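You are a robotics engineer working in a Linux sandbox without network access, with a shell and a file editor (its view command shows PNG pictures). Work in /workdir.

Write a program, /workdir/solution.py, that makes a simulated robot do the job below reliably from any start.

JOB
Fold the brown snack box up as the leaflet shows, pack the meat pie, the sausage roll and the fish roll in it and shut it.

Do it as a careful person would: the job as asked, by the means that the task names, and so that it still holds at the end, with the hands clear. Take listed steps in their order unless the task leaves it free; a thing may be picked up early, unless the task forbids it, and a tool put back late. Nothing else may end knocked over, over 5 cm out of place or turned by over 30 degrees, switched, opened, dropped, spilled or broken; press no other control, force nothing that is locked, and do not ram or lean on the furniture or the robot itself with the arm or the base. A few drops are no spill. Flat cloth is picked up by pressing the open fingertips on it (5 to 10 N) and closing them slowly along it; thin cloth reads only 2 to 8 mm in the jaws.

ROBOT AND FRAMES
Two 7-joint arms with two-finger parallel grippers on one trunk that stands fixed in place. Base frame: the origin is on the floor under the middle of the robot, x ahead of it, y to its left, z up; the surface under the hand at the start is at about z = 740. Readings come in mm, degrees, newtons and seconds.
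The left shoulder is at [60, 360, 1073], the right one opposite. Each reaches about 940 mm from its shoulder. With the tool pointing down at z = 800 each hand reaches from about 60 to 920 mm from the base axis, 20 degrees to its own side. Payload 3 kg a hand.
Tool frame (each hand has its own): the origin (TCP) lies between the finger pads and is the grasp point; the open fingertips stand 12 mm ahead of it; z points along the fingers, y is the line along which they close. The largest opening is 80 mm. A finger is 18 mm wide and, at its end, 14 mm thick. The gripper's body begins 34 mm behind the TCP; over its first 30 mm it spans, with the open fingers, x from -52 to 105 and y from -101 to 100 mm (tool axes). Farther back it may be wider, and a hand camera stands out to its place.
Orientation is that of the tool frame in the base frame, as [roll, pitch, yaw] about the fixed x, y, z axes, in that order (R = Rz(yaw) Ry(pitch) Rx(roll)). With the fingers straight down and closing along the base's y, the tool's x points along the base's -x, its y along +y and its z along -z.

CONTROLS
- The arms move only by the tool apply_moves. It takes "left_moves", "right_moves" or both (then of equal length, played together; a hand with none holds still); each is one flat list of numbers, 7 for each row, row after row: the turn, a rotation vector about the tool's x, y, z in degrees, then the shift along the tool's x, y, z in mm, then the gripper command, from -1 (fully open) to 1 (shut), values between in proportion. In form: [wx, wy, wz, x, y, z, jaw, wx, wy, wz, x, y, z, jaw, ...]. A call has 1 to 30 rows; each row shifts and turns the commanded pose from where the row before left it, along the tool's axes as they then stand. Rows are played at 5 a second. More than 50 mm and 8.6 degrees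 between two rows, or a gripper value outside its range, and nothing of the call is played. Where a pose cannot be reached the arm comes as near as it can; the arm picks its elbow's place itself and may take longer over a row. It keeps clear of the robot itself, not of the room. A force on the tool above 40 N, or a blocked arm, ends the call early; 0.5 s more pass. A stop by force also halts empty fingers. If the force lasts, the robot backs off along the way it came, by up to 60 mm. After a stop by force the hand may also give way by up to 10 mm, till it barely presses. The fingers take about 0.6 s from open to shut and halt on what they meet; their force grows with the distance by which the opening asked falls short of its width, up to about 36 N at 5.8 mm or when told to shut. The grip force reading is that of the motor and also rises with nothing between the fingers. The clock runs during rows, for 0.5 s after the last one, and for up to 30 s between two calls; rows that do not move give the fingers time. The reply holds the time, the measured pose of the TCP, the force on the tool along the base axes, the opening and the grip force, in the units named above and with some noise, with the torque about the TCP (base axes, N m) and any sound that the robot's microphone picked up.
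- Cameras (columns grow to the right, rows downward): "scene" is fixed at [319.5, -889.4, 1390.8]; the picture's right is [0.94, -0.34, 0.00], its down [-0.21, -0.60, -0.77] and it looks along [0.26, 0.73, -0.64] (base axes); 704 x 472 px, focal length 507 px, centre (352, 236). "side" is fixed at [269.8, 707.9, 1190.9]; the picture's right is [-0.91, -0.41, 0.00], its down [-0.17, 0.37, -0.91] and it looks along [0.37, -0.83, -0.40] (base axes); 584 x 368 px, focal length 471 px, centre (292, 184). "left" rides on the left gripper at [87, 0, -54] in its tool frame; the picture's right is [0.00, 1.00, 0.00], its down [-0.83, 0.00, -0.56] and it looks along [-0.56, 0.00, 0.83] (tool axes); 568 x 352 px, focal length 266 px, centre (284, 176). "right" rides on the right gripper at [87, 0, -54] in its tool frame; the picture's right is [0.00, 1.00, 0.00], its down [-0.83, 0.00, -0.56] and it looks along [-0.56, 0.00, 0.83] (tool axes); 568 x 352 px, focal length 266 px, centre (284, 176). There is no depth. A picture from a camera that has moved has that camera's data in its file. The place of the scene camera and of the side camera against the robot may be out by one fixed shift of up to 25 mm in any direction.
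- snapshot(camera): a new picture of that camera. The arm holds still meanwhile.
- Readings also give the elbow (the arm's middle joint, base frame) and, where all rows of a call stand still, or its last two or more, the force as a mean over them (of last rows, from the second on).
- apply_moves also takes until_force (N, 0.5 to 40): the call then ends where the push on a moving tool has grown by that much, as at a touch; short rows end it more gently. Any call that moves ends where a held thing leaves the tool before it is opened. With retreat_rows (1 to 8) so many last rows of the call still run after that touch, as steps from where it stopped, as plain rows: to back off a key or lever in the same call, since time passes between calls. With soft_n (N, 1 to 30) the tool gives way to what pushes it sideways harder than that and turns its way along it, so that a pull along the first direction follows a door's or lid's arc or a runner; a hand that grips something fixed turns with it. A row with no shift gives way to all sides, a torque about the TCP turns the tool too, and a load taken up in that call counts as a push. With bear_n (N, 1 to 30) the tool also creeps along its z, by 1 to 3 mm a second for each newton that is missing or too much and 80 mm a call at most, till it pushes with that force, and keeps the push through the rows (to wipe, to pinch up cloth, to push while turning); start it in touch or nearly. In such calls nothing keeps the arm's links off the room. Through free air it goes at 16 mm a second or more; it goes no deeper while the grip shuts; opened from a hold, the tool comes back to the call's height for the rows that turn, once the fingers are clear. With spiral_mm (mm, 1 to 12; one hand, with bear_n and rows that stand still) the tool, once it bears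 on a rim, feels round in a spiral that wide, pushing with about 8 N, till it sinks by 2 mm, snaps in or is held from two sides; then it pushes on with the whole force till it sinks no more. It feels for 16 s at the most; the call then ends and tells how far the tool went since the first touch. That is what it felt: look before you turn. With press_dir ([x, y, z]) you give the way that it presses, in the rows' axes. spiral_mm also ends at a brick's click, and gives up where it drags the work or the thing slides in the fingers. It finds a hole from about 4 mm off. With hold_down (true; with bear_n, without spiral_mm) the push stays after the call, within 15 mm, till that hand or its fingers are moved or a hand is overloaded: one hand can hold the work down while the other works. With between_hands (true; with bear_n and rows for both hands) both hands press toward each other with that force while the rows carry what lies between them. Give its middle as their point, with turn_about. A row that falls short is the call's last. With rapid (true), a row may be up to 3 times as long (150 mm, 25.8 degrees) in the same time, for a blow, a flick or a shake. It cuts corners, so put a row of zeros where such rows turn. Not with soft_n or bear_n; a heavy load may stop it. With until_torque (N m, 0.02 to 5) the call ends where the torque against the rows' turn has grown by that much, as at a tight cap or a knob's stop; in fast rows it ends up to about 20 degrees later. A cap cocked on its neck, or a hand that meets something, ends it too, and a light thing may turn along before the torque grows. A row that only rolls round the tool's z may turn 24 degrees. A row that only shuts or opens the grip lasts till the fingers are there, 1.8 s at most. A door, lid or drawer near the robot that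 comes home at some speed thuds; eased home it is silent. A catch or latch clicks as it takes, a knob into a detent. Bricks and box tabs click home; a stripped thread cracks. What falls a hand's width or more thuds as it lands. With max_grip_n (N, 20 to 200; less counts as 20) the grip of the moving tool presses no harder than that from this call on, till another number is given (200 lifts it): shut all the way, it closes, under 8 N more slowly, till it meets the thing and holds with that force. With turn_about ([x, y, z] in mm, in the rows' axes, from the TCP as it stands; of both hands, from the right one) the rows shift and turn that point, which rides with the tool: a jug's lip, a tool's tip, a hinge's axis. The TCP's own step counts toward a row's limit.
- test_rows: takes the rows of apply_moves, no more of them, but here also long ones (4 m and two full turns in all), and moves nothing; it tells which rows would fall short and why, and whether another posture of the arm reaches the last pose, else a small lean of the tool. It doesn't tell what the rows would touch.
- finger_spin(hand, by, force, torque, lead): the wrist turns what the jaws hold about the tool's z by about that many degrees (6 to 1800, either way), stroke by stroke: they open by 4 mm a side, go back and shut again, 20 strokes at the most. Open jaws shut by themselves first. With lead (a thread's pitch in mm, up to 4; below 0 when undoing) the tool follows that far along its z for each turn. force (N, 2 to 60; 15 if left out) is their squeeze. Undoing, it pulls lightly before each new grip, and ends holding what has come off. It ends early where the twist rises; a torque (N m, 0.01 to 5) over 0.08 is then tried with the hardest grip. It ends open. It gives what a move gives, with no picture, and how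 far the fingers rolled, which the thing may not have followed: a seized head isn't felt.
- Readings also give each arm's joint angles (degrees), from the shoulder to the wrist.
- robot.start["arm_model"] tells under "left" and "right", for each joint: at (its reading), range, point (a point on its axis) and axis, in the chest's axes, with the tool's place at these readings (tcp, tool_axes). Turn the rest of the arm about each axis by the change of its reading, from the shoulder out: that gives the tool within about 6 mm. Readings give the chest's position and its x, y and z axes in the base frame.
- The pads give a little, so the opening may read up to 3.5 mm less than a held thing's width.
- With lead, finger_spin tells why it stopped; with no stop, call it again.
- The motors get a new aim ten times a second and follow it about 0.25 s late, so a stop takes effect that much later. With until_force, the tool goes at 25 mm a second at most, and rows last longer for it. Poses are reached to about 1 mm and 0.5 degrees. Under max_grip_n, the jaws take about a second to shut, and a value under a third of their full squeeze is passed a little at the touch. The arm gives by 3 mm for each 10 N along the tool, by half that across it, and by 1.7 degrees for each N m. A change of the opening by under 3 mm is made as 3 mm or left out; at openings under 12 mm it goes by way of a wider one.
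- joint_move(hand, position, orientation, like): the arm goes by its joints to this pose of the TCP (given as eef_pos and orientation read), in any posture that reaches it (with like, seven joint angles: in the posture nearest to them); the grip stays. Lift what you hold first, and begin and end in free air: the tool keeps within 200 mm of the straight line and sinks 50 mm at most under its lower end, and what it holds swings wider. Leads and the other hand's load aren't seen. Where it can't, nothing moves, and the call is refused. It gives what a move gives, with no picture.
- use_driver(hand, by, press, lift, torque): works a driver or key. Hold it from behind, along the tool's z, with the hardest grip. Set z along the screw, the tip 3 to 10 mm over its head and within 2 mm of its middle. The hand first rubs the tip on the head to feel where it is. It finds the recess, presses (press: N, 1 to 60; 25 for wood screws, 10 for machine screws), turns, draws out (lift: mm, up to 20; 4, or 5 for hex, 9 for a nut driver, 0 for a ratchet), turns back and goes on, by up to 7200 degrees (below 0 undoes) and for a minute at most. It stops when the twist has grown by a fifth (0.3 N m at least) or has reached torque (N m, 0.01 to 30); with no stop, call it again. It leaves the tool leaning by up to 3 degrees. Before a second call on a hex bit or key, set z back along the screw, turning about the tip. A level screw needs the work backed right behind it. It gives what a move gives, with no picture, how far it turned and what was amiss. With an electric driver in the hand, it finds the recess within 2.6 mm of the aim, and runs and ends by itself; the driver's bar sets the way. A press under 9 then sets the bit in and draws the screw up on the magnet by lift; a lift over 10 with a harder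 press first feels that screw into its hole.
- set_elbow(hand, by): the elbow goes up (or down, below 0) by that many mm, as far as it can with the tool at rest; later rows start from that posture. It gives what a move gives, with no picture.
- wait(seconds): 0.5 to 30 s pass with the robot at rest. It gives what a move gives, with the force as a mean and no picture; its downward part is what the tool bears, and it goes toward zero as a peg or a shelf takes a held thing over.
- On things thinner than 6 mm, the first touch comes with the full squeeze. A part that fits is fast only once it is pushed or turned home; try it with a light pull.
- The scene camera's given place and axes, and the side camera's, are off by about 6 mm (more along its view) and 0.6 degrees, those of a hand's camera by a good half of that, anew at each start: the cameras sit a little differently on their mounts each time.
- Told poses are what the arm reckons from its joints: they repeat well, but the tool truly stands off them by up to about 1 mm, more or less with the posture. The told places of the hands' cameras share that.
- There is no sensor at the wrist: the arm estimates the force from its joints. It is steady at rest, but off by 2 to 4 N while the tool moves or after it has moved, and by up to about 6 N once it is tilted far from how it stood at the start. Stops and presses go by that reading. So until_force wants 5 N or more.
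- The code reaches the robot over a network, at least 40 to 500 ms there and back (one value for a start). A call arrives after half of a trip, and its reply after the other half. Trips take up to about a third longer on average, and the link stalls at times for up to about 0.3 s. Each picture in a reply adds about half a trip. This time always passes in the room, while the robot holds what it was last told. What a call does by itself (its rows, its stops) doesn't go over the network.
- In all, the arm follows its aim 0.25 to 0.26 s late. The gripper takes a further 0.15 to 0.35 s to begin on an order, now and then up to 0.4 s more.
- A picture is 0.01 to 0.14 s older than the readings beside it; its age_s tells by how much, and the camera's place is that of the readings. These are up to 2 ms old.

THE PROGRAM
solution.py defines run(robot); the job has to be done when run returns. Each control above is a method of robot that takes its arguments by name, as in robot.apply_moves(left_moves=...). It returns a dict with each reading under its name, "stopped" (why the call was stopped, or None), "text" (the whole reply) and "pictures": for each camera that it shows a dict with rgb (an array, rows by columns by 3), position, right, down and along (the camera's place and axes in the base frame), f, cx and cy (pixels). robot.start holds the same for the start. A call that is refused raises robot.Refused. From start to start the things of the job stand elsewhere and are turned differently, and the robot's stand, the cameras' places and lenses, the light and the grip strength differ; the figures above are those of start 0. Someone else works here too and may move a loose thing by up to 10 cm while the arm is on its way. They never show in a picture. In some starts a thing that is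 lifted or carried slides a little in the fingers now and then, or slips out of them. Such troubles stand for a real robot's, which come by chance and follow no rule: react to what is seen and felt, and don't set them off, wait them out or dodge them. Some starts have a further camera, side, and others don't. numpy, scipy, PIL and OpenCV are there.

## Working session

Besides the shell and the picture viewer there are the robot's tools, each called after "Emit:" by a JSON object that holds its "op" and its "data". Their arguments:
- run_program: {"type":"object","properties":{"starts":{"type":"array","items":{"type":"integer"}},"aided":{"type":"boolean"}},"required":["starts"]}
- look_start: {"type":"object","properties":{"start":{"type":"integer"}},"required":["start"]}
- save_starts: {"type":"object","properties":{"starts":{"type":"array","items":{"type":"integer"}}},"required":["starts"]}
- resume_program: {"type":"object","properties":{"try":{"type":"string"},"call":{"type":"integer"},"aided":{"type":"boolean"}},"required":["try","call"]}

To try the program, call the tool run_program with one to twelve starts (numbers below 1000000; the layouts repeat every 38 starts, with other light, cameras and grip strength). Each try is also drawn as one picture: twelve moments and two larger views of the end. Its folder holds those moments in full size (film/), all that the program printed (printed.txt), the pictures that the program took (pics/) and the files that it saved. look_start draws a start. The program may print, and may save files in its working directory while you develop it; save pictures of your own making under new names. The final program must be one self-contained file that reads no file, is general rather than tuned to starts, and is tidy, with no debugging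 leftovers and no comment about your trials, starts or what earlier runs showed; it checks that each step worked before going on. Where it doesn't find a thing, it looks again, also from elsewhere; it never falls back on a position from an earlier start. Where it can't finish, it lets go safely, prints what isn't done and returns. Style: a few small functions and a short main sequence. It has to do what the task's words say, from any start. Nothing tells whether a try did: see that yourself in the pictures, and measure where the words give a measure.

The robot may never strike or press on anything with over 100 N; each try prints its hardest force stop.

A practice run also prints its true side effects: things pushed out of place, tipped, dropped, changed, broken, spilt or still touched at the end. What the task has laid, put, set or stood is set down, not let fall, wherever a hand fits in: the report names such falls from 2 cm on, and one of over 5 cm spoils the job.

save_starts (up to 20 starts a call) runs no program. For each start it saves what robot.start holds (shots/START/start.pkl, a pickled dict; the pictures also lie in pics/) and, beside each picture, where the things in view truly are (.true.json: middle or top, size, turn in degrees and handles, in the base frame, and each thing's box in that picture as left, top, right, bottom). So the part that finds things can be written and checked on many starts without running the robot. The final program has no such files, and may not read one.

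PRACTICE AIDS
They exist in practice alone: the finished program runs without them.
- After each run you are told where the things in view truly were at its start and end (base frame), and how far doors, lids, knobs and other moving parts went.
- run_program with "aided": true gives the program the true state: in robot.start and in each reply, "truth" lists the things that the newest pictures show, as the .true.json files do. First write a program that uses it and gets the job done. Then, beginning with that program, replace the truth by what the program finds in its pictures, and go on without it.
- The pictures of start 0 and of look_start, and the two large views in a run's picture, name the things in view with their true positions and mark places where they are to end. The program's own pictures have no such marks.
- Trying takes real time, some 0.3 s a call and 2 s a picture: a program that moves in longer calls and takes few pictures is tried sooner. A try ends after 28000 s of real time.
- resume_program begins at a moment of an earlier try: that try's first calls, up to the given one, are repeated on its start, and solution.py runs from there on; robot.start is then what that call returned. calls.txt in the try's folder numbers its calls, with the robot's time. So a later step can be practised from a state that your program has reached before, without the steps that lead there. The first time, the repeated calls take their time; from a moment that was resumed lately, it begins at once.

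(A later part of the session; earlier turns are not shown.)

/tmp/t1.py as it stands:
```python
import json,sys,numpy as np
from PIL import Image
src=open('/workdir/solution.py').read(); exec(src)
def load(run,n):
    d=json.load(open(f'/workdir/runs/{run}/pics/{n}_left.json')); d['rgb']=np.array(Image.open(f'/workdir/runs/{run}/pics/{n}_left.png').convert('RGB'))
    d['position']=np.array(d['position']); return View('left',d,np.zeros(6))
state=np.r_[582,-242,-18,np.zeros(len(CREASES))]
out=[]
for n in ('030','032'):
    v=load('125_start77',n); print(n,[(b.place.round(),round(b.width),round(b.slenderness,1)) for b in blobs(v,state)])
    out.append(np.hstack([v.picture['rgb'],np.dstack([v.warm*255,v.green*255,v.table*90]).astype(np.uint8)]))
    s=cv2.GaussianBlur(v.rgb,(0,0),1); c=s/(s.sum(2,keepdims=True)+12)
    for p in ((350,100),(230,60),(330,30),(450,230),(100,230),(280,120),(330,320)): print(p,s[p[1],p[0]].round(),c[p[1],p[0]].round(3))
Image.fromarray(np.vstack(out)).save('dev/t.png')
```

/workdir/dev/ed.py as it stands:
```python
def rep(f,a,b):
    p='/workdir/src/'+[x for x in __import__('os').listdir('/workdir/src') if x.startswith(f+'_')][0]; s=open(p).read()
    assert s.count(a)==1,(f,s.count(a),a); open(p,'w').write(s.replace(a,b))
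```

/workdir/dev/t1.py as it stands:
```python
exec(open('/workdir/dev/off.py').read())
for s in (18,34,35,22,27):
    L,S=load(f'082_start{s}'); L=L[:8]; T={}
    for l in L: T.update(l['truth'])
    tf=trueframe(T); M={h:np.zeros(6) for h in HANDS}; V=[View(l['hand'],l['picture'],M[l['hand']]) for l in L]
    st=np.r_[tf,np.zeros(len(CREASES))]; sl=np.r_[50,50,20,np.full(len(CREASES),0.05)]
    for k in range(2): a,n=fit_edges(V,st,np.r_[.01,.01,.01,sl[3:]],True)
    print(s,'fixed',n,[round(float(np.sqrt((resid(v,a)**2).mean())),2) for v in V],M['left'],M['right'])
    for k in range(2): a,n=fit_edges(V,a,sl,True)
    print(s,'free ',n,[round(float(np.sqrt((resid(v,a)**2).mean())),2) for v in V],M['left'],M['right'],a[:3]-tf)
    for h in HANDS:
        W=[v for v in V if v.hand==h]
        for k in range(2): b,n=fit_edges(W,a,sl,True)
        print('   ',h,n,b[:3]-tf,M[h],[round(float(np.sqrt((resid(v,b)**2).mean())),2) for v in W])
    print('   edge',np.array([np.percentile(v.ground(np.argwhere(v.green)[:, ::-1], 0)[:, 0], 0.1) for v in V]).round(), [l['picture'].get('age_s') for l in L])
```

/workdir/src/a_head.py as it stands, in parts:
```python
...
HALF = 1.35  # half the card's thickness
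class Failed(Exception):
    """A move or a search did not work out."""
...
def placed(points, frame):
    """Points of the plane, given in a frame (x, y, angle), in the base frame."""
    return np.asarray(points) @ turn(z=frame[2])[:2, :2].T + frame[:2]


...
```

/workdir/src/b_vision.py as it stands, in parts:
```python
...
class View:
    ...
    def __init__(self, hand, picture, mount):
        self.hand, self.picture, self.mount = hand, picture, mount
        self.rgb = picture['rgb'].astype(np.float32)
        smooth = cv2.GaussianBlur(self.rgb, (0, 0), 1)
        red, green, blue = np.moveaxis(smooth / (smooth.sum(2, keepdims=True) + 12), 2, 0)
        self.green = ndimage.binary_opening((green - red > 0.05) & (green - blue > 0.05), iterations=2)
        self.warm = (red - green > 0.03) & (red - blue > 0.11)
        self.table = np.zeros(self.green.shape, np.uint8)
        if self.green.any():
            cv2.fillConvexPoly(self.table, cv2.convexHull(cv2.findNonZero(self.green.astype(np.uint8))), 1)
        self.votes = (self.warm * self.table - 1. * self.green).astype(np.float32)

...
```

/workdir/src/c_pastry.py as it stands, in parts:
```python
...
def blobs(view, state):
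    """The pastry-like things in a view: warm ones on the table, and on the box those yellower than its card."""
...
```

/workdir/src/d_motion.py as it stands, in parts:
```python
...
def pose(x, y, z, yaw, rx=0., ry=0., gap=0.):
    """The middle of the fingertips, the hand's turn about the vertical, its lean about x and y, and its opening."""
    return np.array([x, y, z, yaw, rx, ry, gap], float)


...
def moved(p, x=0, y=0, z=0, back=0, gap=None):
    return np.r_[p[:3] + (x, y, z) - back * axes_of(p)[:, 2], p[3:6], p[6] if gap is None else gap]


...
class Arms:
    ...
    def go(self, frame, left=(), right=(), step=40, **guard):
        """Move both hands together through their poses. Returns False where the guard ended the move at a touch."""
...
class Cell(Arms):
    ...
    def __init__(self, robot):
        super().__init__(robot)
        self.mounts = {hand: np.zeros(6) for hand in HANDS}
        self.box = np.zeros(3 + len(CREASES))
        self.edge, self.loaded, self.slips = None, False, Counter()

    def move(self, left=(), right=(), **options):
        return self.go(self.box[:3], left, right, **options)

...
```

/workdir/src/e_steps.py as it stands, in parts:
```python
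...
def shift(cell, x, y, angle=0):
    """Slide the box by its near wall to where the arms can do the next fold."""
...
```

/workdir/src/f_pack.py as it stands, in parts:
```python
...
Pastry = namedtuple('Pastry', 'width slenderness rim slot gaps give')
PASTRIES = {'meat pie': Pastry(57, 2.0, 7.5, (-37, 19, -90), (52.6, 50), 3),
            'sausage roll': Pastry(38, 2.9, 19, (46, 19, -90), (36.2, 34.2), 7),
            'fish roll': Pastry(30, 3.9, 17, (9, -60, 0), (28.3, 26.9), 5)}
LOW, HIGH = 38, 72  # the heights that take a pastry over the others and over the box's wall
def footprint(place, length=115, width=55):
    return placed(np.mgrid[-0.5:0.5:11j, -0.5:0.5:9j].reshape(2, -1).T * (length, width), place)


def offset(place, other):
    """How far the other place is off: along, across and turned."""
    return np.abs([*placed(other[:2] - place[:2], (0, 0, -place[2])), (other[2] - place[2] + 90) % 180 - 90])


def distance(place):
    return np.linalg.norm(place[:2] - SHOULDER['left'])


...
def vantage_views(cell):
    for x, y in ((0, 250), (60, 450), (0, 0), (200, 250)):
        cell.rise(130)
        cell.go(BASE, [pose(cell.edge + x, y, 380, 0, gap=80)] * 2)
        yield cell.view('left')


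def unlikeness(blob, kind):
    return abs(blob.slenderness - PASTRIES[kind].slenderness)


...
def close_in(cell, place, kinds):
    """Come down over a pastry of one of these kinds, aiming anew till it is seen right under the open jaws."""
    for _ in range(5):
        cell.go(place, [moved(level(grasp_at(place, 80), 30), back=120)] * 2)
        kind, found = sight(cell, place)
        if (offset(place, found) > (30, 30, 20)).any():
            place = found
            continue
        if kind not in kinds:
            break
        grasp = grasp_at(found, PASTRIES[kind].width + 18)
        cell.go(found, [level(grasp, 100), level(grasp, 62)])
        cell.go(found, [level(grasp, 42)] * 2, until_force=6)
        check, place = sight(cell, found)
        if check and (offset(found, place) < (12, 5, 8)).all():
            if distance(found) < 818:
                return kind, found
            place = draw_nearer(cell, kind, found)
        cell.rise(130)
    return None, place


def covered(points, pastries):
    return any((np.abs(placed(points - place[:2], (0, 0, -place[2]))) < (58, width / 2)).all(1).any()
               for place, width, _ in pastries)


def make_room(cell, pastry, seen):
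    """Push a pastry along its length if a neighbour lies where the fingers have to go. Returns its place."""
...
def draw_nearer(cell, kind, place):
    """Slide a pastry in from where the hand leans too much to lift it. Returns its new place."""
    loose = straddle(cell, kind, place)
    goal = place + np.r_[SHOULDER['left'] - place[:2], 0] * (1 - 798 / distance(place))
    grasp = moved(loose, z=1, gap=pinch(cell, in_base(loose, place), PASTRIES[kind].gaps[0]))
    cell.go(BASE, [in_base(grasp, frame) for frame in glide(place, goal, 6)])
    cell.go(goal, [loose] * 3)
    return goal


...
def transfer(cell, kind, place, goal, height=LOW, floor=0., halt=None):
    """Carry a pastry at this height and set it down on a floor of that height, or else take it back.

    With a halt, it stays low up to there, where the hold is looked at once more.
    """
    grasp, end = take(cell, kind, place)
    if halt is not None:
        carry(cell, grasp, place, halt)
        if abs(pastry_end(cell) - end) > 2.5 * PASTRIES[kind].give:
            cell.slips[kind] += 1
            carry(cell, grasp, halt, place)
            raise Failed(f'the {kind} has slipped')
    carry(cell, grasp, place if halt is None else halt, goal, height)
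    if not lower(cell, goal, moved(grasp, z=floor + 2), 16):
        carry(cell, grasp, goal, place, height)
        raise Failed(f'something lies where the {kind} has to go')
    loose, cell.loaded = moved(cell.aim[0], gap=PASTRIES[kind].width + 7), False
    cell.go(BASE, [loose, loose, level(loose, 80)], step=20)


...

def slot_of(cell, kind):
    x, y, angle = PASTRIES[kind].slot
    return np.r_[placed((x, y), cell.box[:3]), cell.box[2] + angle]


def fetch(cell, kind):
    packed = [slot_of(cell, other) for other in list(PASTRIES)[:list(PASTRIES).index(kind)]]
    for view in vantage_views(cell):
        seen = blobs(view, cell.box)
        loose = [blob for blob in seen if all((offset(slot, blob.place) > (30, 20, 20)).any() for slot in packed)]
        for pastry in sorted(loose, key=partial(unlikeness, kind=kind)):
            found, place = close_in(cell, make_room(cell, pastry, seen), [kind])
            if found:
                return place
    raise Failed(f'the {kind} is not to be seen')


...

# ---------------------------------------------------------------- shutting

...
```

```bash
cd /workdir; cat src/z_debug.py; grep -n -A60 "pack the sausage" runs/124_start70/log.txt | cut -c1-200 | tail -30; for r in 38 60 61 65 66 69 70 71 72 73 74 75; do echo == $r; awk '/pack the sausage/{f=1} /pack the fish/{f=0} f' runs/124_start$r/log.txt | grep -i -E "stop|force" | cut -c1-180 | tail -4; done
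```

```text
# ================= DEBUG
import pickle, time
np.set_printoptions(precision=1, suppress=True, linewidth=170)
TN = {'near side': 'right side', 'far side': 'left side', 'front wall': 'front wall', 'back wall': 'back wall', 'lid': 'lid', 'flap': 'lid flap',
      'near wing': 'right lid wing', 'far wing': 'left lid wing', 'near front ear': 'right front ear', 'far front ear': 'left front ear',
      'near back ear': 'right back ear', 'far back ear': 'left back ear'}
LOG = []; TRUTH = {}; LOGF = open('log.txt', 'w')
def dlog(*a): print(*a, file=LOGF, flush=True)
def trueframe(T):
    if 'brown snack box' not in T: return None
    A = [(0, 0)]; B = [T['brown snack box']['centre'][:2]]
    for k, v in {'back wall': (0, -96.5), 'front wall': (0, 96.5), 'right side': (-91.5, 0), 'left side': (91.5, 0)}.items():
        if k in T: A.append(v); B.append(T[k]['pivot'][:2])
    A = np.array(A, float); B = np.array(B, float); a = A-A.mean(0); b = B-B.mean(0)
    th = np.degrees(np.arctan2((a[:, 0]*b[:, 1]-a[:, 1]*b[:, 0]).sum(), (a*b).sum())) if len(A) > 1 else T['brown snack box']['yaw'] % 360-180
    return np.r_[B.mean(0)-turn(z=th)[:2, :2] @ A.mean(0), th]
def _view(self, hand):
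    r = self.robot.snapshot(camera=hand); T = {t['name'].replace('brown snack box ', ''): t for t in r.get('truth') or []}
    TRUTH.update(T); LOG.append(dict(hand=hand, picture=r['pictures'][hand], truth=T, box=self.box.copy(), mount=self.mounts[hand].copy(), clock=self.reading['clock'], step=STEP[0], aim=self.aim.copy()))
    return View(hand, r['pictures'][hand], self.mounts[hand])
Cell.view = _view
def report(cell, tag):
    tf = trueframe(TRUTH); o = []
    for c in CREASES:
        t = TRUTH.get(TN.get(c), {}).get('now')
        if c == 'inner wall' and 'wall top' in TRUTH and c in TRUTH: t = TRUTH['wall top']['now']+TRUTH[c]['now']
        if abs(cell.angle(c)) > 2 or abs(t or 0) > 2: o.append(''.join(w[0] for w in c.split())+('l' if c in ('flap', 'front wall') else '')+f'={cell.angle(c):.0f}/'+(f'{t:.0f}' if t is not None else '?'))
    dlog(f"  [{cell.reading['clock']:.0f}] {tag} {cell.box[:3]} err {cell.box[:3]-tf if tf is not None else None} n={SUP[0]}", *o, 'q3', *(int(cell.reading[h+'_joint angles'][2]) for h in HANDS))
SUP = [0]; STEP = ['']; _fe = fit_edges
def fit_edges(*a):
    r = _fe(*a); SUP[0] = r[1]; return r
_look = Cell.look
def look(self, expected=None):
    TRUTH.clear(); _look(self, expected); report(self, 'look')
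Cell.look = look
_play = Arms.play; NC = [0]
def play(self, path, **guard):
    s = _play(self, path, **guard); r = self.reading
    extra = [l for l in r['text'].split('\n') if not l.startswith(('clock', 'left_', 'right_', 'chest', 'stops so')) and 'joints allow' not in l]
    e = (self.measured()-path[-1])[:, :3]; I = lambda v: ','.join(str(int(round(x))) for x in v); B = self.box[:3]
    loc = lambda p: in_base(moved(p, *-B[:2]), (0, 0, -B[2]))
    if extra or np.abs(e).max() > 7.5 or VERBOSE: dlog(f"    [{r['clock']:.1f}]", *(f"{h[0].upper()} {I(loc(path[-1][k]))} e {I(e[k])} F {I(r[h+'_force'])} {r[h+'_opening']}/{r[h+'_finger_force']:.0f} q {I(np.array(r[h+'_joint angles'])[[0,2,4,6]])} |" for k, h in enumerate(HANDS)), *extra)
    return s
Arms.play = play
_sight = sight
def sight(cell, place):
    TRUTH.clear(); k, p = _sight(cell, place); t = TRUTH.get(k)
    dlog(f"  [{cell.reading['clock']:.0f}] sight z={cell.aim[0,2]:.0f} {k} {p} off {offset(place, p)}", t and f"err {placed(p[:2]-t['centre'][:2], (0,0,-cell.aim[0,3]))} {(p[2]-t['yaw']+90)%180-90:.0f}")
    return k, p
_bj = pastry_end; BJ = []
def pastry_end(cell):
    TRUTH.clear(); r = _bj(cell); LOG[-1]['bj'] = True
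    t = min((t for k, t in TRUTH.items() if k in PASTRIES), key=lambda t: np.linalg.norm(t['centre'][:2]-cell.aim[0, :2]), default=None)
    if cell.aim[0, 2] > 12: dlog(f"    hold {cell.aim[0,6]:.1f}", cell.reading['left_opening'], cell.reading['left_finger_force'], f"moved {r-BJ[-1]:.1f} of {BJ[-1]:.0f}", t and (t['name'], round(t['centre'][2]-LASTZ[0], 1)))
    else:
        dlog(f"    shut {cell.aim[0,6]:.1f}", cell.reading['left_opening'], cell.reading['left_finger_force'])
        if t: LASTZ[0] = t['centre'][2]
    BJ.append(r); return r
LASTZ = [0]
_attempt = attempt
def attempt(cell, name, action, expected):
    STEP[0] = name; dlog(f"[{cell.reading['clock']:.0f}] {name}")
    def once(c):
        TRIES[0] += 1
        if TRIES[0] > MAXTRIES: raise SystemExit
        try: action(c)
        except (Failed, c.robot.Refused) as e: dlog('  FAILED', e); raise
    TRIES = [0]
    ok = _attempt(cell, name, once, expected)
    if action is survey: report(cell, 'survey'); dlog('  edge', cell.edge, cell.mounts)
    STATES.append((name, cell.reading['clock'], cell.box.copy(), cell.edge, {h: m.copy() for h, m in cell.mounts.items()}, cell.aim.copy()))
    if name == LAST: raise SystemExit
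    return ok
def probe(cell, tag, cams=('scene', 'left')):
    T = {}
    for c in cams:
        r = cell.robot.snapshot(camera=c); T.update({t['name'].replace('brown snack box ', ''): t for t in r.get('truth') or []})
    tf = trueframe(T); r = cell.reading; e = (cell.measured()-cell.aim)[:, :3]
    dlog(f"  [{r['clock']:.0f}] {tag} d={tf-cell.box[:3] if tf is not None else None} z={T.get('brown snack box', {}).get('centre', [0,0,0])[2]}", *(f"{''.join(w[0] for w in k.split())}={t['now']:.0f}" for k, t in T.items() if abs(t.get('now', 0)) > 2),
         'eL', e[0], 'eR', e[1], 'FL', np.array(r['left_force']), 'FR', np.array(r['right_force']), r['left_opening'], 'clicks', cell.clicks)
STATES = []; _run = run
def run(robot):
    try:
        if RESUME:
            cell = Cell(robot); name, _, cell.box, cell.edge, cell.mounts, cell.aim = min(RESUME, key=lambda r: abs(r[1]-robot.start['clock']))
            names = [s[0] for s in STEPS]
            for step in STEPS[names.index(name)+1:]:
                if not attempt(cell, *step): break
        else: _run(robot)
    except SystemExit: pass
    finally: pickle.dump((LOG, STATES), open('log.pkl', 'wb'))
66-  [799] sight z=150 sausage roll [699.2 373.1 -90.2] off [0.6 0.6 1.8] err [-0.2  0.2] -0
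67-  [804] sight z=42 sausage roll [698.8 372.3 -90.3] off [0.9 0.4 0.1] err [ 0.7 -0.2] -0
68-    shut 37.2 37.5 0.1
69-    hold 37.2 38.0 1.6 moved 10.0 of 91 ('sausage roll', 13.0)
70-    shut 37.5 37.5 0.1
71-    hold 37.5 38.0 1.2 moved 11.7 of 89 ('sausage roll', 13.0)
72-    shut 36.8 36.5 0.1
73-    hold 36.8 37.5 2.8 moved 12.2 of 88 ('sausage roll', 13.0)
74-    shut 37.0 37.2 0.3
75-    hold 37.0 30.0 8.2 moved 29.0 of 90 ('sausage roll', 0.0)
76-    shut 36.2 36.5 0.4
77-    hold 36.2 36.8 1.5 moved 3.5 of 88 ('sausage roll', 18.0)
78-    hold 36.2 36.5 1.0 moved 1.0 of 91 ('sausage roll', 36.0)
79-    [885.1] L 46,19,7,-90,0,0,36 e 0,1,18 F 1,0,-1 37.0/2 q 21,13,-16,-47 | R 20,-420,250,90,0,0,80 e 0,0,0 F 0,0,0 80.0/0 q -28,19,-2,-98 | stopped in row 2 (left hand): the force on the tool chan
80-    [887.6] L 46,19,7,-90,0,0,36 e 0,1,18 F 1,1,-1 37.2/3 q 21,13,-16,-47 | R 20,-420,250,90,0,0,80 e 0,0,0 F 0,0,-1 80.0/0 q -28,19,-2,-98 | stopped in row 1 (left hand): the force on the tool cha
81-    [890.6] L 46,19,7,-90,0,0,36 e 0,1,6 F 0,0,-1 36.5/1 q 21,13,-16,-47 | R 20,-420,250,90,0,0,80 e 0,0,0 F 0,0,0 80.0/0 q -28,19,-2,-98 | stopped in row 2 (left hand): the force on the tool chang
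82-  [896] sight z=150 sausage roll [630.  -10.3 -89.4] off [5.2 1.3 0.3] err [ 5.3 -2. ] 1
83-[896] pack the fish roll
84-  [906] sight z=150 fish roll [836.5 306.6  13.7] off [1.3 0.3 0. ] err [-0.6 -0.3] -0
85-  [911] sight z=42 fish roll [837.3 306.8  13.6] off [0.8 0.  0.2] err [ 0.2 -0.3] -0
86-    shut 29.6 29.5 0.1
87-    hold 29.6 29.5 0.0 moved 28.1 of 105 ('fish roll', 0.0)
88-    shut 29.2 27.5 0.6
89-    hold 29.2 28.0 1.7 moved 1.4 of 107 ('fish roll', 18.0)
90-    hold 29.2 27.8 1.6 moved 4.9 of 108 ('fish roll', 34.0)
91-    [953.9] L 9,-60,7,0,0,0,29 e 1,0,2 F 0,-1,1 27.8/1 q 34,6,-8,45 | R 20,-420,250,90,0,0,80 e 0,0,0 F 0,1,0 80.0/0 q -28,19,-2,-98 | stopped in row 3 (left hand): the force on the tool changed by
92-  [960] sight z=150 fish roll [593.3 -84.9   0. ] off [1.3 0.5 0.3] err [ 0.3 -0.9] 0
93-  [966] look [584.8 -22.1  -0.3] err [-1.6  0.1  0.1] n=400 fwl=87/90 iw=177/179 bw=23/23 fl=56/59 ns=88/90 nw=93/91 nfe=84/90 nbe=96/? fs=88/? fw=91/90 ffe=83/90 fbe=96/? q3 17 24
94-[966] shut the lid
95-  [1020] look [580.6 -18.2  -0.3] err [-1.3  0.   0.3] n=422 fwl=86/90 iw=177/180 bw=87/88 l=90/93 fl=90/86 ns=89/90 nw=93/91 nfe=84/90 nbe=96/? fs=88/? fw=91/? ffe=83/90 fbe=96/93 q3 20 26
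== 38
    [769.8] L 46,19,7,-90,0,0,38 e 0,0,17 F 0,0,-1 36.5/2 q 30,7,-9,-46 | R 20,-420,250,90,0,0,80 e 0,0,0 F 1,-2,0 79.8/0 q -18,8,2,-102 | stopped in row 2 (left hand): the force o
    [771.9] L 46,19,7,-90,0,0,38 e 0,0,14 F -1,0,-1 37.0/3 q 29,7,-10,-46 | R 20,-420,250,90,0,0,80 e 0,0,0 F 1,-1,0 79.8/0 q -18,8,2,-102 | stopped in row 1 (left hand): the force
== 60
    [995.1] L 46,19,7,-90,0,0,37 e 0,1,6 F 2,1,-1 36.7/2 q 14,22,-28,-34 | R 20,-420,250,90,0,0,80 e 0,0,0 F -1,0,0 79.6/0 q -18,8,2,-102 | stopped in row 2 (left hand): the force 
== 61
    [724.2] L 46,19,7,-90,0,0,38 e 0,0,17 F 0,-1,0 36.6/2 q 20,14,-16,-47 | R 20,-420,250,90,0,0,80 e 0,0,0 F -1,1,0 80.0/0 q -30,21,-3,-97 | stopped in row 2 (left hand): the forc
    [726.0] L 46,19,7,-90,0,0,38 e 0,0,17 F -2,-1,0 36.8/3 q 20,14,-16,-47 | R 20,-420,250,90,0,0,80 e 0,0,0 F 1,2,-1 80.0/0 q -30,21,-3,-97 | stopped in row 1 (left hand): the for
    [728.1] L 46,19,7,-90,0,0,38 e 0,0,13 F 0,-2,-3 36.3/1 q 20,14,-16,-47 | R 20,-420,250,90,0,0,80 e 0,0,0 F 1,2,-1 80.0/0 q -30,21,-3,-97 | stopped in row 1 (left hand): the for
== 65
    [848.4] L 46,19,7,-90,0,0,38 e 0,-1,5 F 0,2,0 36.1/2 q -16,56,-68,-14 | R 20,-420,250,90,0,0,80 e 0,0,0 F 0,0,0 80.2/0 q -18,8,1,-101 | stopped in row 3 (left hand): the force 
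== 66
    [995.2] L 46,19,7,-90,0,0,37 e -1,1,18 F 1,1,0 35.9/2 q 25,8,-10,-51 | R 20,-420,250,90,0,0,80 e 0,0,0 F 2,1,-2 80.0/0 q -27,18,-2,-98 | stopped in row 2 (left hand): the force
    [997.9] L 46,19,7,-90,0,0,37 e -1,1,15 F 0,1,-1 36.3/3 q 25,8,-10,-51 | R 20,-420,250,90,0,0,80 e 0,0,0 F 2,1,-2 80.0/0 q -27,18,-2,-98 | stopped in row 1 (left hand): the forc
    [1000.4] L 46,19,7,-90,0,0,37 e -1,1,13 F 1,0,0 35.9/0 q 25,8,-10,-51 | R 20,-420,250,90,0,0,80 e 0,0,0 F 1,1,-2 80.0/0 q -27,18,-2,-98 | stopped in row 1 (left hand): the forc
== 69
    [826.1] L 46,19,7,-90,0,0,37 e -1,1,17 F 1,0,0 36.5/3 q 11,25,-28,-45 | R 20,-420,250,90,0,0,80 e 0,0,0 F 0,-1,-1 80.0/0 q -25,18,-5,-94 | stopped in row 2 (left hand): the for
    [828.6] L 46,19,7,-90,0,0,37 e 1,1,5 F 2,-1,0 36.1/2 q 12,24,-28,-45 | R 20,-420,250,90,0,0,80 e 0,0,0 F 0,0,-1 80.0/0 q -25,18,-5,-94 | stopped in row 2 (left hand): the force
== 70
    [885.1] L 46,19,7,-90,0,0,36 e 0,1,18 F 1,0,-1 37.0/2 q 21,13,-16,-47 | R 20,-420,250,90,0,0,80 e 0,0,0 F 0,0,0 80.0/0 q -28,19,-2,-98 | stopped in row 2 (left hand): the force
    [887.6] L 46,19,7,-90,0,0,36 e 0,1,18 F 1,1,-1 37.2/3 q 21,13,-16,-47 | R 20,-420,250,90,0,0,80 e 0,0,0 F 0,0,-1 80.0/0 q -28,19,-2,-98 | stopped in row 1 (left hand): the forc
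    [890.6] L 46,19,7,-90,0,0,36 e 0,1,6 F 0,0,-1 36.5/1 q 21,13,-16,-47 | R 20,-420,250,90,0,0,80 e 0,0,0 F 0,0,0 80.0/0 q -28,19,-2,-98 | stopped in row 2 (left hand): the force 
== 71
    [752.5] L 46,19,7,-90,0,0,38 e 0,0,20 F -1,0,0 37.0/3 q 26,9,-12,-47 | R 20,-420,250,90,0,0,80 e 0,0,0 F 0,1,2 79.8/0 q -19,10,0,-100 | stopped in row 2 (left hand): the force 
    [754.6] L 46,19,7,-90,0,0,38 e 0,0,13 F 0,2,-1 37.0/3 q 26,9,-12,-47 | R 20,-420,250,90,0,0,80 e 0,0,0 F 0,1,2 79.8/0 q -19,10,0,-100 | stopped in row 1 (left hand): the force 
== 72
    [785.0] L 46,19,7,-90,0,0,38 e -1,0,6 F -2,-1,0 36.4/1 q 28,4,-4,-58 | R 20,-420,250,90,0,0,80 e 0,0,0 F 0,0,0 80.0/0 q -25,18,-5,-95 | stopped in row 3 (left hand): the force 
== 73
    [873.4] L 46,19,7,-90,0,0,37 e 1,1,19 F 1,1,-1 36.1/3 q 23,11,-13,-50 | R 20,-420,250,90,0,0,80 e 0,0,0 F 0,0,-1 79.8/0 q -28,20,-3,-97 | stopped in row 2 (left hand): the forc
    [875.5] L 46,19,7,-90,0,0,37 e 1,1,17 F 0,0,0 35.9/3 q 23,11,-13,-49 | R 20,-420,250,90,0,0,80 e 0,0,0 F 0,0,0 79.8/0 q -28,20,-3,-97 | stopped in row 1 (left hand): the force 
    [877.8] L 46,19,7,-90,0,0,37 e -1,0,7 F 0,1,0 35.7/2 q 22,11,-13,-50 | R 20,-420,250,90,0,0,80 e 0,0,0 F 0,-1,-1 79.8/0 q -28,20,-3,-97 | stopped in row 1 (left hand): the forc
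== 74
    [791.0] L 46,19,7,-90,0,0,37 e -1,-1,17 F -1,1,0 36.5/3 q 30,5,-7,-50 | R 20,-420,250,90,0,0,80 e 0,0,0 F 0,0,2 79.4/0 q -19,9,1,-100 | stopped in row 2 (left hand): the force 
    [793.5] L 46,19,7,-90,0,0,37 e 0,0,5 F -1,1,0 35.8/1 q 30,6,-7,-51 | R 20,-420,250,90,0,0,80 e 0,0,0 F 0,0,2 79.4/0 q -19,9,1,-100 | stopped in row 2 (left hand): the force on 
== 75
    [810.6] L 46,19,7,-90,0,0,38 e -1,0,18 F -1,2,-1 37.0/3 q 26,9,-11,-48 | R 20,-420,250,90,0,0,80 e 0,0,0 F 0,0,1 79.8/0 q -25,15,1,-100 | stopped in row 2 (left hand): the forc
    [813.1] L 46,19,7,-90,0,0,38 e 0,0,9 F 1,0,1 36.4/2 q 26,9,-12,-47 | R 20,-420,250,90,0,0,80 e 0,0,0 F 0,0,1 79.8/0 q -25,15,1,-100 | stopped in row 1 (left hand): the force on
```

```bash
cd /workdir; cat > /tmp/e1.py <<'EOF'
exec(open('/workdir/dev/ed.py').read())
rep('b', """        self.green = ndimage.binary_opening((green - red > 0.05) & (green - blue > 0.05), iterations=2)
""", """        tints = (green - red)[(green - red > 0.03) & (green - blue > 0.07)]
        least = min(0.05, 0.45 * np.median(tints)) if tints.size else 0.05  # in reddish light the table is less green
        self.green = ndimage.binary_opening((green - red > least) & (green - blue > 0.05), iterations=2)
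""")
rep('f', "(-37, 19, -90)", "(-34, 19, -90)")
rep('f', "(46, 19, -90)", "(41, 23, -90)")
rep('f', "(9, -60, 0)", "(8, -60, 0)")
rep('f', "if distance(found) < 818:", "if distance(found) < 801:")
rep('f', "(1 - 798 / distance(place))", "(1 - 785 / distance(place))")
rep('f', "moved(grasp, z=floor + 2), 16)", "moved(grasp, z=floor + 2), 21)")
rep('f', '''def slot_of(cell, kind):
    x, y, angle = PASTRIES[kind].slot
    return np.r_[placed((x, y), cell.box[:3]), cell.box[2] + angle]


def fetch(cell, kind):
    packed = [slot_of(cell, other) for other in list(PASTRIES)[:list(PASTRIES).index(kind)]]
    for view in vantage_views(cell):
        seen = blobs(view, cell.box)
        loose = [blob for blob in seen if all((offset(slot, blob.place) > (30, 20, 20)).any() for slot in packed)]
        for pastry in sorted(loose, key=partial(unlikeness, kind=kind)):
            found, place = close_in(cell, make_room(cell, pastry, seen), [kind])
            if found:
                return place
    raise Failed(f'the {kind} is not to be seen')
''', '''def in_box(cell, slot):
    return np.r_[placed(slot[:2], cell.box[:3]), cell.box[2] + slot[2]]


def fetch(cell, kind):
    packed = [in_box(cell, slot) for slot in cell.packed.values()]
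    for view in vantage_views(cell):
        seen = blobs(view, cell.box)
        loose = [blob for blob in seen if all((offset(slot, blob.place) > (30, 20, 20)).any() for slot in packed)]
        for pastry in sorted(loose, key=partial(unlikeness, kind=kind)):
            if unlikeness(pastry, kind) < 0.5 and note_packed(cell, kind, pastry.place):
                return None
            found, place = close_in(cell, make_room(cell, pastry, seen), [kind])
            if found:
                return place
    raise Failed(f'the {kind} is not to be seen')
''')
EOF
cat dev/ed.py; sed -n 1,200p src/e_steps.py
```

```text
def rep(f,a,b):
    p='/workdir/src/'+[x for x in __import__('os').listdir('/workdir/src') if x.startswith(f+'_')][0]; s=open(p).read()
    assert s.count(a)==1,(f,s.count(a),a); open(p,'w').write(s.replace(a,b))


def survey(cell):
    """Find the flat card and the table's edge, and learn from the card how the cameras sit on the hands."""
    views = cell.views_from(*OVERVIEW)
    state = search(views, cell.box)
    x, y = min(state[0], 570), state[1]
    for left, right in ((0, -90), (-180, 0), (-90, 90)):
        views += cell.views_from(pose(x, y + 110, 220, left, gap=80), pose(x, y - 250, 220, right, gap=80))
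    slack = np.r_[50, 50, 20, np.full(len(CREASES), 0.05)]
    for calibrate in (False, True, True):
        state, support = fit_edges(views, state, slack, calibrate)
    if support < 500:
        raise Failed('the flat card is not to be seen')
    cell.box = state
    cell.edge = min(np.percentile(view.ground(np.argwhere(view.green)[:, ::-1], 0)[:, 0], 0.1) for view in views[-2:])


# ---------------------------------------------------------------- moving the box about

def is_at(cell, goal, slack):
    return (np.abs(cell.box[:3] - goal) < slack).all()


CORNERS = np.array([(98, 171.5), (90.5, -349.5)])  # a finger in the flat card's inner corners, front and back


def corner_finger(hand, corner, side, frames):
    """A finger in the near (-1) or far (1) corner, leaning as much as the arm needs to get there."""
    yaw = {'left': -180, 'right': 180}[hand] * (side > 0)
    for lean in (15, 25, 35):
        finger = level(pose(*corner * (side, 1), 0, yaw, ry=-lean * side), 1.6)
        if all(stretch(hand, in_base(finger, frame)) < 785 for frame in frames):
            return finger, True
    return finger, False


def plan_push(start, goal):
    """Push each end of the card from the side it needs. A front end too far for the left hand is fetched first."""
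    need = (placed(CORNERS * (0, 1), goal) - placed(CORNERS * (0, 1), start))[:, 0]
    sides = np.where(need + 0.3 * need[::-1] > 0, -1, 1)  # a push at one end swings the other end back
    left, reached = corner_finger('left', CORNERS[0], sides[0], (start, goal))
    if reached:
        return {'left': left, 'right': corner_finger('right', CORNERS[1], sides[1], (start, goal))[0]}, goal
    return {'right': corner_finger('right', CORNERS[0], 1, [start])[0]}, np.r_[placed((-50, 0), start), start[2] + 16]


def push_card(cell, goal):
    start = cell.box[:3]
    fingers, goal = plan_push(start, goal)
    if 'left' not in fingers:
        cell.go(BASE, [OVERVIEW[0]])
    spots = {hand: moved(p, *np.sign(p[:2]) * (7, 4)) for hand, p in fingers.items()}
    cell.move(**{hand: [moved(p, z=110), moved(p, z=35), moved(p, z=12)] for hand, p in spots.items()})
    if cell.move(**{hand: [moved(p, z=5), moved(p, z=2), p] for hand, p in spots.items()}, until_force=12):
        ways = {hand: [in_base(p, frame) for frame in np.linspace(start, goal, 12)] for hand, p in fingers.items()}
        if cell.go(BASE, **ways, step=9, until_force=15):
            cell.go(goal, **{hand: [moved(p, z=2), moved(p, z=20)] for hand, p in spots.items()})


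def bring_to_edge(cell):
    """Lay the flat card along the table's edge, with its near side wall hanging over."""
    goal = np.array([cell.edge + 108, -115, 0])
    for _ in range(5):
        push_card(cell, goal)
        cell.look()
        if is_at(cell, goal - (20, 0, 0), (37, 30, 6)):
            return
    raise Failed('the card does not lie along the edge')


WALL_GRIP = pose(-91.5, 50, 32, -90, rx=-12)


def expect_card(cell, hand):
    opening = cell.reading[hand + '_opening']
    if not 1 < opening < 6:
        raise Failed(f'the fingers stand {opening} mm apart, so they do not hold the card')


def take_wall(cell, hand, grip, gap=36, **other):
    """Close a hand on a standing wall, while the other one takes its own way."""
    above = moved(grip, back=55, gap=gap)
    cell.move(**{hand: [level(above, 130), above, moved(grip, gap=gap), grip, grip]}, **other)
    expect_card(cell, hand)


def leave_wall(grip, gap=30):
    return [moved(grip, gap=gap)] * 2 + [moved(grip, back=60, gap=gap)]


def shift(cell, x, y, angle=0):
    """Slide the box by its near wall to where the arms can do the next fold."""
    goal = np.array([x, y, angle], float)
    for _ in range(3):
        if is_at(cell, goal, (12, 22, 4)):
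            return
        take_wall(cell, 'left', WALL_GRIP)
        frames = np.linspace(cell.box[:3], goal, int(np.abs(goal - cell.box[:3]) @ (1, 1, 5) / 20) + 2)
        cell.go(BASE, [in_base(moved(WALL_GRIP, z=1.5), frame) for frame in frames])
        cell.box[:3] = goal
        cell.move([WALL_GRIP, *leave_wall(WALL_GRIP)])
        cell.look()
    raise Failed('the box does not stay where it is put')


# ---------------------------------------------------------------- folding

def hover(holder):
    return [level(holder, z) for z in (130, 70, 30, 15, 10, 7)]


def press(holder, z=-2.5):
    """Down onto the card; the arm gives, so that the depth sets the force."""
    return [level(holder, h) for h in (5.6, 4.8, 4, 3.2, *np.linspace(2.4, z, 5))]


def unpress(holder):
    return [level(holder, 2), level(holder, 7)]


def sweep(cell, way, back):
    """Fold a panel too far with the right hand, hold it till the crease takes the bend, and let it come back."""
    cell.move(right=way + [way[-1]] * 18, step=6)
    cell.move(right=back, step=20)


def arc(panel, start, end, step=4):
    poses = [panel.on(angle) for angle in np.linspace(start, end, int(abs(end - start) / step) + 1)]
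    return [moved(p, z=max(6.2 - p[2], 0)) if start else p for p in poses]


def sweep_side(cell, side, holder, start):
    way = arc(side, start, 168)
    outside = moved(way[0], *22 * unit(side.way))
    cell.move(hover(holder), [level(outside, 130)] + [moved(outside, z=z) for z in (50, 20, 8, 3, 0)])
    cell.move(press(holder, -3))
    sweep(cell, way, arc(side, 160, 80, 8) + [side.at(35, 90, 25)])


def fold_near_side(cell):
    sweep_side(cell, Section(-91.5, 5, 180, 0, 53.2), pose(30, 75, 0, -180, rx=-12), 0)


def break_crease(cell, hands, grip, holder, depth, pivot, tilt, share):
    """Raise a panel that lies too flat to get under: hold it down and tip the rest of the box up about its crease."""
    lifter, presser = hands
    take_wall(cell, lifter, grip, **{presser: hover(holder)})
    cell.move(**{presser: press(holder, depth)})
    way = [tipped(grip, pivot, part, share) for part in np.linspace((0, 0), tilt, 16)]
    cell.move(**{lifter: way[1:] + [way[-1]] * 15})
    expect_card(cell, lifter)
    cell.move(**{lifter: way[:6:-1] + [way[6]] * 3 + way[6::-1] + leave_wall(grip, 36),
                 presser: [level(holder, depth)] * 9 + unpress(holder) + [level(holder, 40)]})


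def work_place(cell):
    x = max(495, cell.edge + 40)
    return x, -115 - 0.9 * (x - 495)


def crease_inner_wall(cell):
    shift(cell, *work_place(cell))
    break_crease(cell, ('right', 'left'), pose(-93.5, -58, 35, 90, rx=20), pose(35, 157, 0, -90), -1.5,
                 (0, 149.5, HALF), (-48, 0), 0.7)


def fold_far_side(cell):
    if cell.angle('far side') < 9:
        shift(cell, *work_place(cell))
        break_crease(cell, ('left', 'right'), pose(-94, 70, 38, -90, ry=-4), pose(108, -75, 0, 180, ry=20), -0.5,
                     (91.5, 0, HALF), (0, 44), 0.65)
        cell.look({'far side': 16})
    sweep_side(cell, Section(91.5, -35, 0, 180, 53.2), pose(-25, 35, 0, 0, rx=-12), 15)


def turn_ear(cell, hands, holder, sx, sy):
    """Take an ear of a standing side and turn it in about its upright crease."""
    turner, presser = hands

    def at(angle):
        spot = placed((0, 45 * sy), (91.5 * sx, 93.2 * sy, angle * sx * sy))
        yaw = sx * sy * (angle - 90) - 180 * (sx < 0 < sy)  # the left wrist has more room turned the other way round
        return pose(*spot, 25, yaw)
    around = moved(at(0), x=18 * sx, gap=60)
    cell.move(**{turner: [level(around, 130), moved(around, z=55), around], presser: [level(holder, 7)]})
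    cell.move(**{presser: press(holder, 0)})
    cell.move(**{turner: [moved(at(0), x=x * sx, gap=gap) for x, gap in ((12, 44), (6, 28), (0, 16), (0, 0), (0, 0))]})
    expect_card(cell, turner)
    angles = *np.linspace(0, 144, 19), *[144] * 15, *np.linspace(144, 82, 9)
    cell.move(**{turner: [at(angle) for angle in angles]})
    expect_card(cell, turner)
    cell.move(**{turner: leave_wall(at(82), 24), presser: unpress(holder)})


def turn_ears(cell, hands, holder, end, sy):
    cell.move(**{hands[1]: hover(holder)[:3]})
    for side, sx in (('far', 1), ('near', -1)):
        ear = 3 + CREASES.index(f'{side} {end} ear')
        if cell.box[ear] < 60:
```

```bash
cd /workdir; cat > /tmp/e1.py <<'EOF'
exec(open('/workdir/dev/ed.py').read())
rep('b', """        self.green = ndimage.binary_opening((green - red > 0.05) & (green - blue > 0.05), iterations=2)
""", """        tints = (green - red)[(green - red > 0.03) & (green - blue > 0.07)]
        least = min(0.05, 0.45 * np.median(tints)) if tints.size else 0.05  # in reddish light the table is less green
        self.green = ndimage.binary_opening((green - red > least) & (green - blue > 0.05), iterations=2)
""")
rep('f', "(-37, 19, -90)", "(-34, 19, -90)")
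rep('f', "(46, 19, -90)", "(41, 23, -90)")
rep('f', "(9, -60, 0)", "(8, -60, 0)")
rep('f', "if distance(found) < 818:", "if distance(found) < 801:")
rep('f', "(1 - 798 / distance(place))", "(1 - 785 / distance(place))")
rep('f', "moved(grasp, z=floor + 2), 16)", "moved(grasp, z=floor + 2), 21)")
rep('f', '''def sight(cell, place):
    """The kind and place of the pastry nearest to where one is expected."""
    view = cell.view('left')
    seen = [blob for blob in blobs(view, cell.box) if np.linalg.norm(blob.place[:2] - place[:2]) < 130]
''', '''def from_box(cell, slot):
    return np.r_[placed(slot[:2], cell.box[:3]), cell.box[2] + slot[2]]


def unpacked(cell, view):
    packed = [from_box(cell, slot) for slot in cell.packed.values()]
    return [blob for blob in blobs(view, cell.box)
            if all((offset(place, blob.place) > (30, 20, 20)).any() for place in packed)]


def sight(cell, place):
    """The kind and place of the pastry nearest to where one is expected."""
    view = cell.view('left')
    seen = [blob for blob in unpacked(cell, view) if np.linalg.norm(blob.place[:2] - place[:2]) < 130]
''')
s=open('/workdir/src/f_pack.py').read()
a=s.index('def slot_of'); b=s.index('# ---------------------------------------------------------------- shutting')
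s=s[:a]+'''def fetch(cell, kind):
    for view in vantage_views(cell):
        seen = unpacked(cell, view)
        for pastry in sorted(seen, key=partial(unlikeness, kind=kind)):
            found, place = close_in(cell, make_room(cell, pastry, seen), [kind])
            if found:
                return place
    raise Failed(f'the {kind} is not to be seen')


def is_packed(cell, kind):
    """Look whether the pastry lies inside the walls and leaves room for those still to come; if so, note where."""
    slot, width = from_box(cell, PASTRIES[kind].slot), PASTRIES[kind].width
    cell.go(slot, [pose(0, 0, 150, 0, gap=80)] * 2)
    seen, place = sight(cell, slot)
    place = np.r_[placed(place[:2] - cell.box[:2], (0, 0, -cell.box[2])), place[2] - cell.box[2]]
    taken = [covered(footprint(other.slot, 70, other.width - 16), [(place, width, 0)])
             for name, other in PASTRIES.items() if name not in (kind, *cell.packed)]
    if seen == kind and not any(taken) and (np.abs(footprint(place, 90, width - 16)) < (92, 96)).all():
        cell.packed[kind] = place
    return kind in cell.packed


def pack(cell, kind):
    shift(cell, max(500, cell.edge + 105), -25)
    cell.move(right=[pose(20, -420, 250, 90, gap=80)])
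    if is_packed(cell, kind):
        return
    slot, place = PASTRIES[kind].slot, fetch(cell, kind)
    halt = from_box(cell, (slot[0], 170, slot[2]))
    transfer(cell, kind, place, from_box(cell, slot), HIGH, 2 * HALF, halt if place[1] > halt[1] else None)
    if not is_packed(cell, kind):
        raise Failed(f'the {kind} does not lie in its place')


'''+s[b:]
open('/workdir/src/f_pack.py','w').write(s)
rep('d', "self.edge, self.loaded, self.slips = None, False, Counter()", "self.edge, self.loaded, self.slips, self.packed = None, False, Counter(), {}")
EOF
python /tmp/e1.py; python mk.py final; python /tmp/t1.py | grep '^0'; python mk.py; sed -n 200,400p src/e_steps.py
```

```text
1221 lines
030 [(array([478.,  46., -35.]), 60, 1.9), (array([519., 182., -90.]), 45, 2.5), (array([740., 162.,  22.]), 39, 3.2)]
032 [(array([512., 177., -89.]), 40, 2.8), (array([713., 151.,  23.]), 41, 2.0), (array([476.,  48., -36.]), 64, 1.7)]
1316 lines
        if cell.box[ear] < 60:
            turn_ear(cell, hands, holder, sx, sy)
            cell.box[ear] = 80


def turn_front_ears(cell):
    turn_ears(cell, ('left', 'right'), pose(0, -180, 0, 90), 'front', 1)


def turn_back_ears(cell):
    turn_ears(cell, ('right', 'left'), pose(0, 134, 0, -90, rx=-10), 'back', -1)


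LID_HOLDER = pose(0, -230, 0, 90, rx=10)
FRONT = Section(0, 0, 90, 0)


def fold_inner_wall(cell):
    wall = Section(0, 149.5, 90, 0, 59.5, offset=14)

    def on(angle):
        p = wall.on(angle, 6, np.interp(angle, (0, 20, 70, 100), (5, 12, 12, 16)))
        return moved(p, z=max(4.5 - p[2], 0))
    outside = moved(on(8), y=14)
    cell.move([level(outside, 130), moved(outside, z=30), moved(outside, z=5), moved(on(8), y=10)], hover(LID_HOLDER))
    cell.move(right=press(LID_HOLDER, -3))
    cell.move([on(angle) for angle in range(8, 153, 4)] + [on(152)] * 15, step=5)
    cell.move([on(angle) for angle in range(145, 80, -10)] + [FRONT.at(182, 85, 0, 0)], step=12)


def raise_front_wall(cell):
    def grip(front, inner):
        y, z = (96.5, HALF) + 53 * unit(front) + 50 * unit(front + inner)
        return moved(pose(0, y, z, 0, rx=0.55 * (front + inner - 90)), back=-8)
    take_wall(cell, 'left', grip(0, 85), 40, right=hover(LID_HOLDER))
    cell.move(right=press(LID_HOLDER, -3.5))
    angles = *np.linspace((0, 85), (88, 55), 25), *[(88, 55)] * 15, *np.linspace((88, 55), (50, 80), 9)
    cell.move([grip(*pair) for pair in angles] + leave_wall(grip(50, 80)))


def jaws(y, z, lean, gap):
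    """Jaws astride the front wall, with the tip of the outer finger's pad at (y, z)."""
    return FRONT.at(y, z, lean, -gap / 2, gap)


def lock_tabs(cell):
    """The tabs drag on the floor. Rocking the shut jaws lifts them along, and they drop in when the grip eases."""
    for _ in range(8):
        for lean in (0, 0, 7, 14, 7, 0):
            cell.move([moved(jaws(98, 14, lean, cell.reading['left_opening']), gap=0)] * 3)
        cell.move([jaws(99, 14, 0, 14)] * 5)
        if cell.clicks >= 2:
            return
    raise Failed('the tabs do not click in')


def roll_inner_wall(cell):
    """Straddle the two walls, roll the inner one over the ears and down, and lock it."""
    if cell.clicks >= 2:
        return
    holder = pose(0, -135, 0, 90, rx=20)
    keys = [((142, 39, 20, 80), 0), ((96, 42, 25, 80), 12), ((97, 42, 42, 80), 5), ((97, 42, 42, 48), 8),
            ((97, 39, 12, 40), 2), ((97, 32, 0, 36), 1), ((97, 13, 0, 36), 5), ((97, 13, 0, 26), 3)]
    cell.move([jaws(150, 130, 15, 80), jaws(150, 60, 20, 80), jaws(*keys[0][0])], hover(holder))
    cell.move(right=press(holder, -1))
    cell.move([jaws(*key) for (a, _), (b, n) in zip(keys, keys[1:]) for key in np.linspace(a, b, n + 1)[1:]], step=8)
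    lock_tabs(cell)
    cell.move(leave_wall(jaws(99, 14, 0, 14)), unpress(holder))


def hold_by_wall(depth):
    return [moved(WALL_GRIP, z=-z) for z in range(1, depth + 1)]


def tuck_back_ears(cell):
    """The ears have sprung back; now that the sides are locked, push them well in, out of the back wall's way."""
    shift(cell, max(560, cell.edge + 100), -10)
    take_wall(cell, 'left', WALL_GRIP)
    cell.move(hold_by_wall(3))
    for sx in (1, -1):
        def at(angle):
            spot = placed((HALF * sx, -46), (91.5 * sx, -93.2, -angle * sx)) - (14 * sx, 9)
            return pose(*spot, 36, 90, rx=12)
        cell.move(right=[level(at(62), 100)] + [at(angle) for angle in np.linspace(62, 170, 15)] + [at(170)] * 15
                  + [at(angle) for angle in np.linspace(170, 86, 7)] + [level(at(86), 90)])
    cell.move([WALL_GRIP, *leave_wall(WALL_GRIP)])


def raise_back_wall(cell):
    """Tip the box forward to get a finger under the lid's end, and swing lid and back wall up as one."""
    back = Section(0, -96.6, -90, -90, 280.4)

    def on(angle):
        return back.on(angle, np.interp(angle, (25, 70), (55, 20)), 22)
    tips = [tipped(WALL_GRIP, (0, 97.85, 0), (-angle, 0)) for angle in (0, 2, 4, 6, 8)]
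    outside = moved(on(9), y=-35, z=3)
    take_wall(cell, 'left', WALL_GRIP, right=[pose(0, -400, 170, -90, rx=30), moved(outside, z=60), outside])
    cell.move(tips + tips[-1:])
    cell.move(right=[on(9)], step=8)
    cell.move(tips[::-1] + hold_by_wall(6))
    cell.move(right=[on(angle) for angle in (*np.linspace(9, 93, 34), *[93] * 10, *range(88, 59, -5))]
              + [moved(on(60), y=-90), moved(on(60), y=-90, z=50)])
    cell.move([WALL_GRIP, *leave_wall(WALL_GRIP)], [pose(0, -350, 280, 0)])


def fold_on_lid(cell, panel, holder, top, depth=-6, ajar=13, posture=None):
    """Press the lid down flat, with a finger of the other hand under the panel, and sweep the panel over."""
    def on_lid(angle):
        y, z = (-96.6, HALF) + (-96.6 - holder[1]) * unit(180 - angle) + HALF * unit(90 - angle)
        return level(moved(holder, y=y - holder[1]), z + 1)
    way = arc(panel, 24, top)
    outside = moved(way[0], *24 * unit(panel.way))
    high = pose(*outside[:2], 220, panel.yaw)
    waiting = pose(holder[0], -20, 220, holder[3])
    if posture:
        cell.move([waiting], [pose(*HOME['right'][:4])])
        cell.swing('right', cell.box[:3], high, posture)
    cell.move([waiting], [high, moved(high, z=-85), moved(outside, z=15)])
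    cell.move([moved(on_lid(36), z=60)] + [on_lid(angle) for angle in np.linspace(36, ajar, 9)])
    cell.move(right=[moved(outside, z=4), (outside + way[0]) / 2, way[0]])
    cell.move([on_lid(angle) for angle in np.linspace(ajar, 1, 10)] + press(holder, depth),
              list(np.linspace(way[0], way[2], 10)))
    away = panel.at(70, 100, 0)
    sweep(cell, way[2:], arc(panel, top - 8, top / 2, 8) + [panel.at(40, 70, 10), away, moved(away, y=-110, z=110)])
    cell.move([on_lid(angle) for angle in (0, 2, 6, 12, 20, 28, 36)] + [level(on_lid(36), 200), waiting])
    if posture:
        cell.swing('right', cell.box[:3], HOME['right'])


def fold_near_wing(cell):
    x = max(497, cell.edge + 35)
    shift(cell, x, 0.4 * (x - 497), 36)
    fold_on_lid(cell, Section(-87.1, -238, 180, 0, 44.5), pose(25, -220, 0, -180, rx=-12), 170,
                posture=(-80, 65, 85, 140, -80, 60, 15))


def fold_far_wing(cell):
    shift(cell, max(500, cell.edge + 55), -25)
    fold_on_lid(cell, Section(87.1, -240, 0, 180, 44.5), pose(-25, -220, 0, 0, rx=-12), 170)


def fold_flap(cell):
    """Only so far that the flap keeps its spring: that is what holds the lid shut."""
    fold_on_lid(cell, Section(0, -332.6, -90, 90, 44), pose(0, -220, 0, -90, rx=-12), 103, depth=-3.8, ajar=8)
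```

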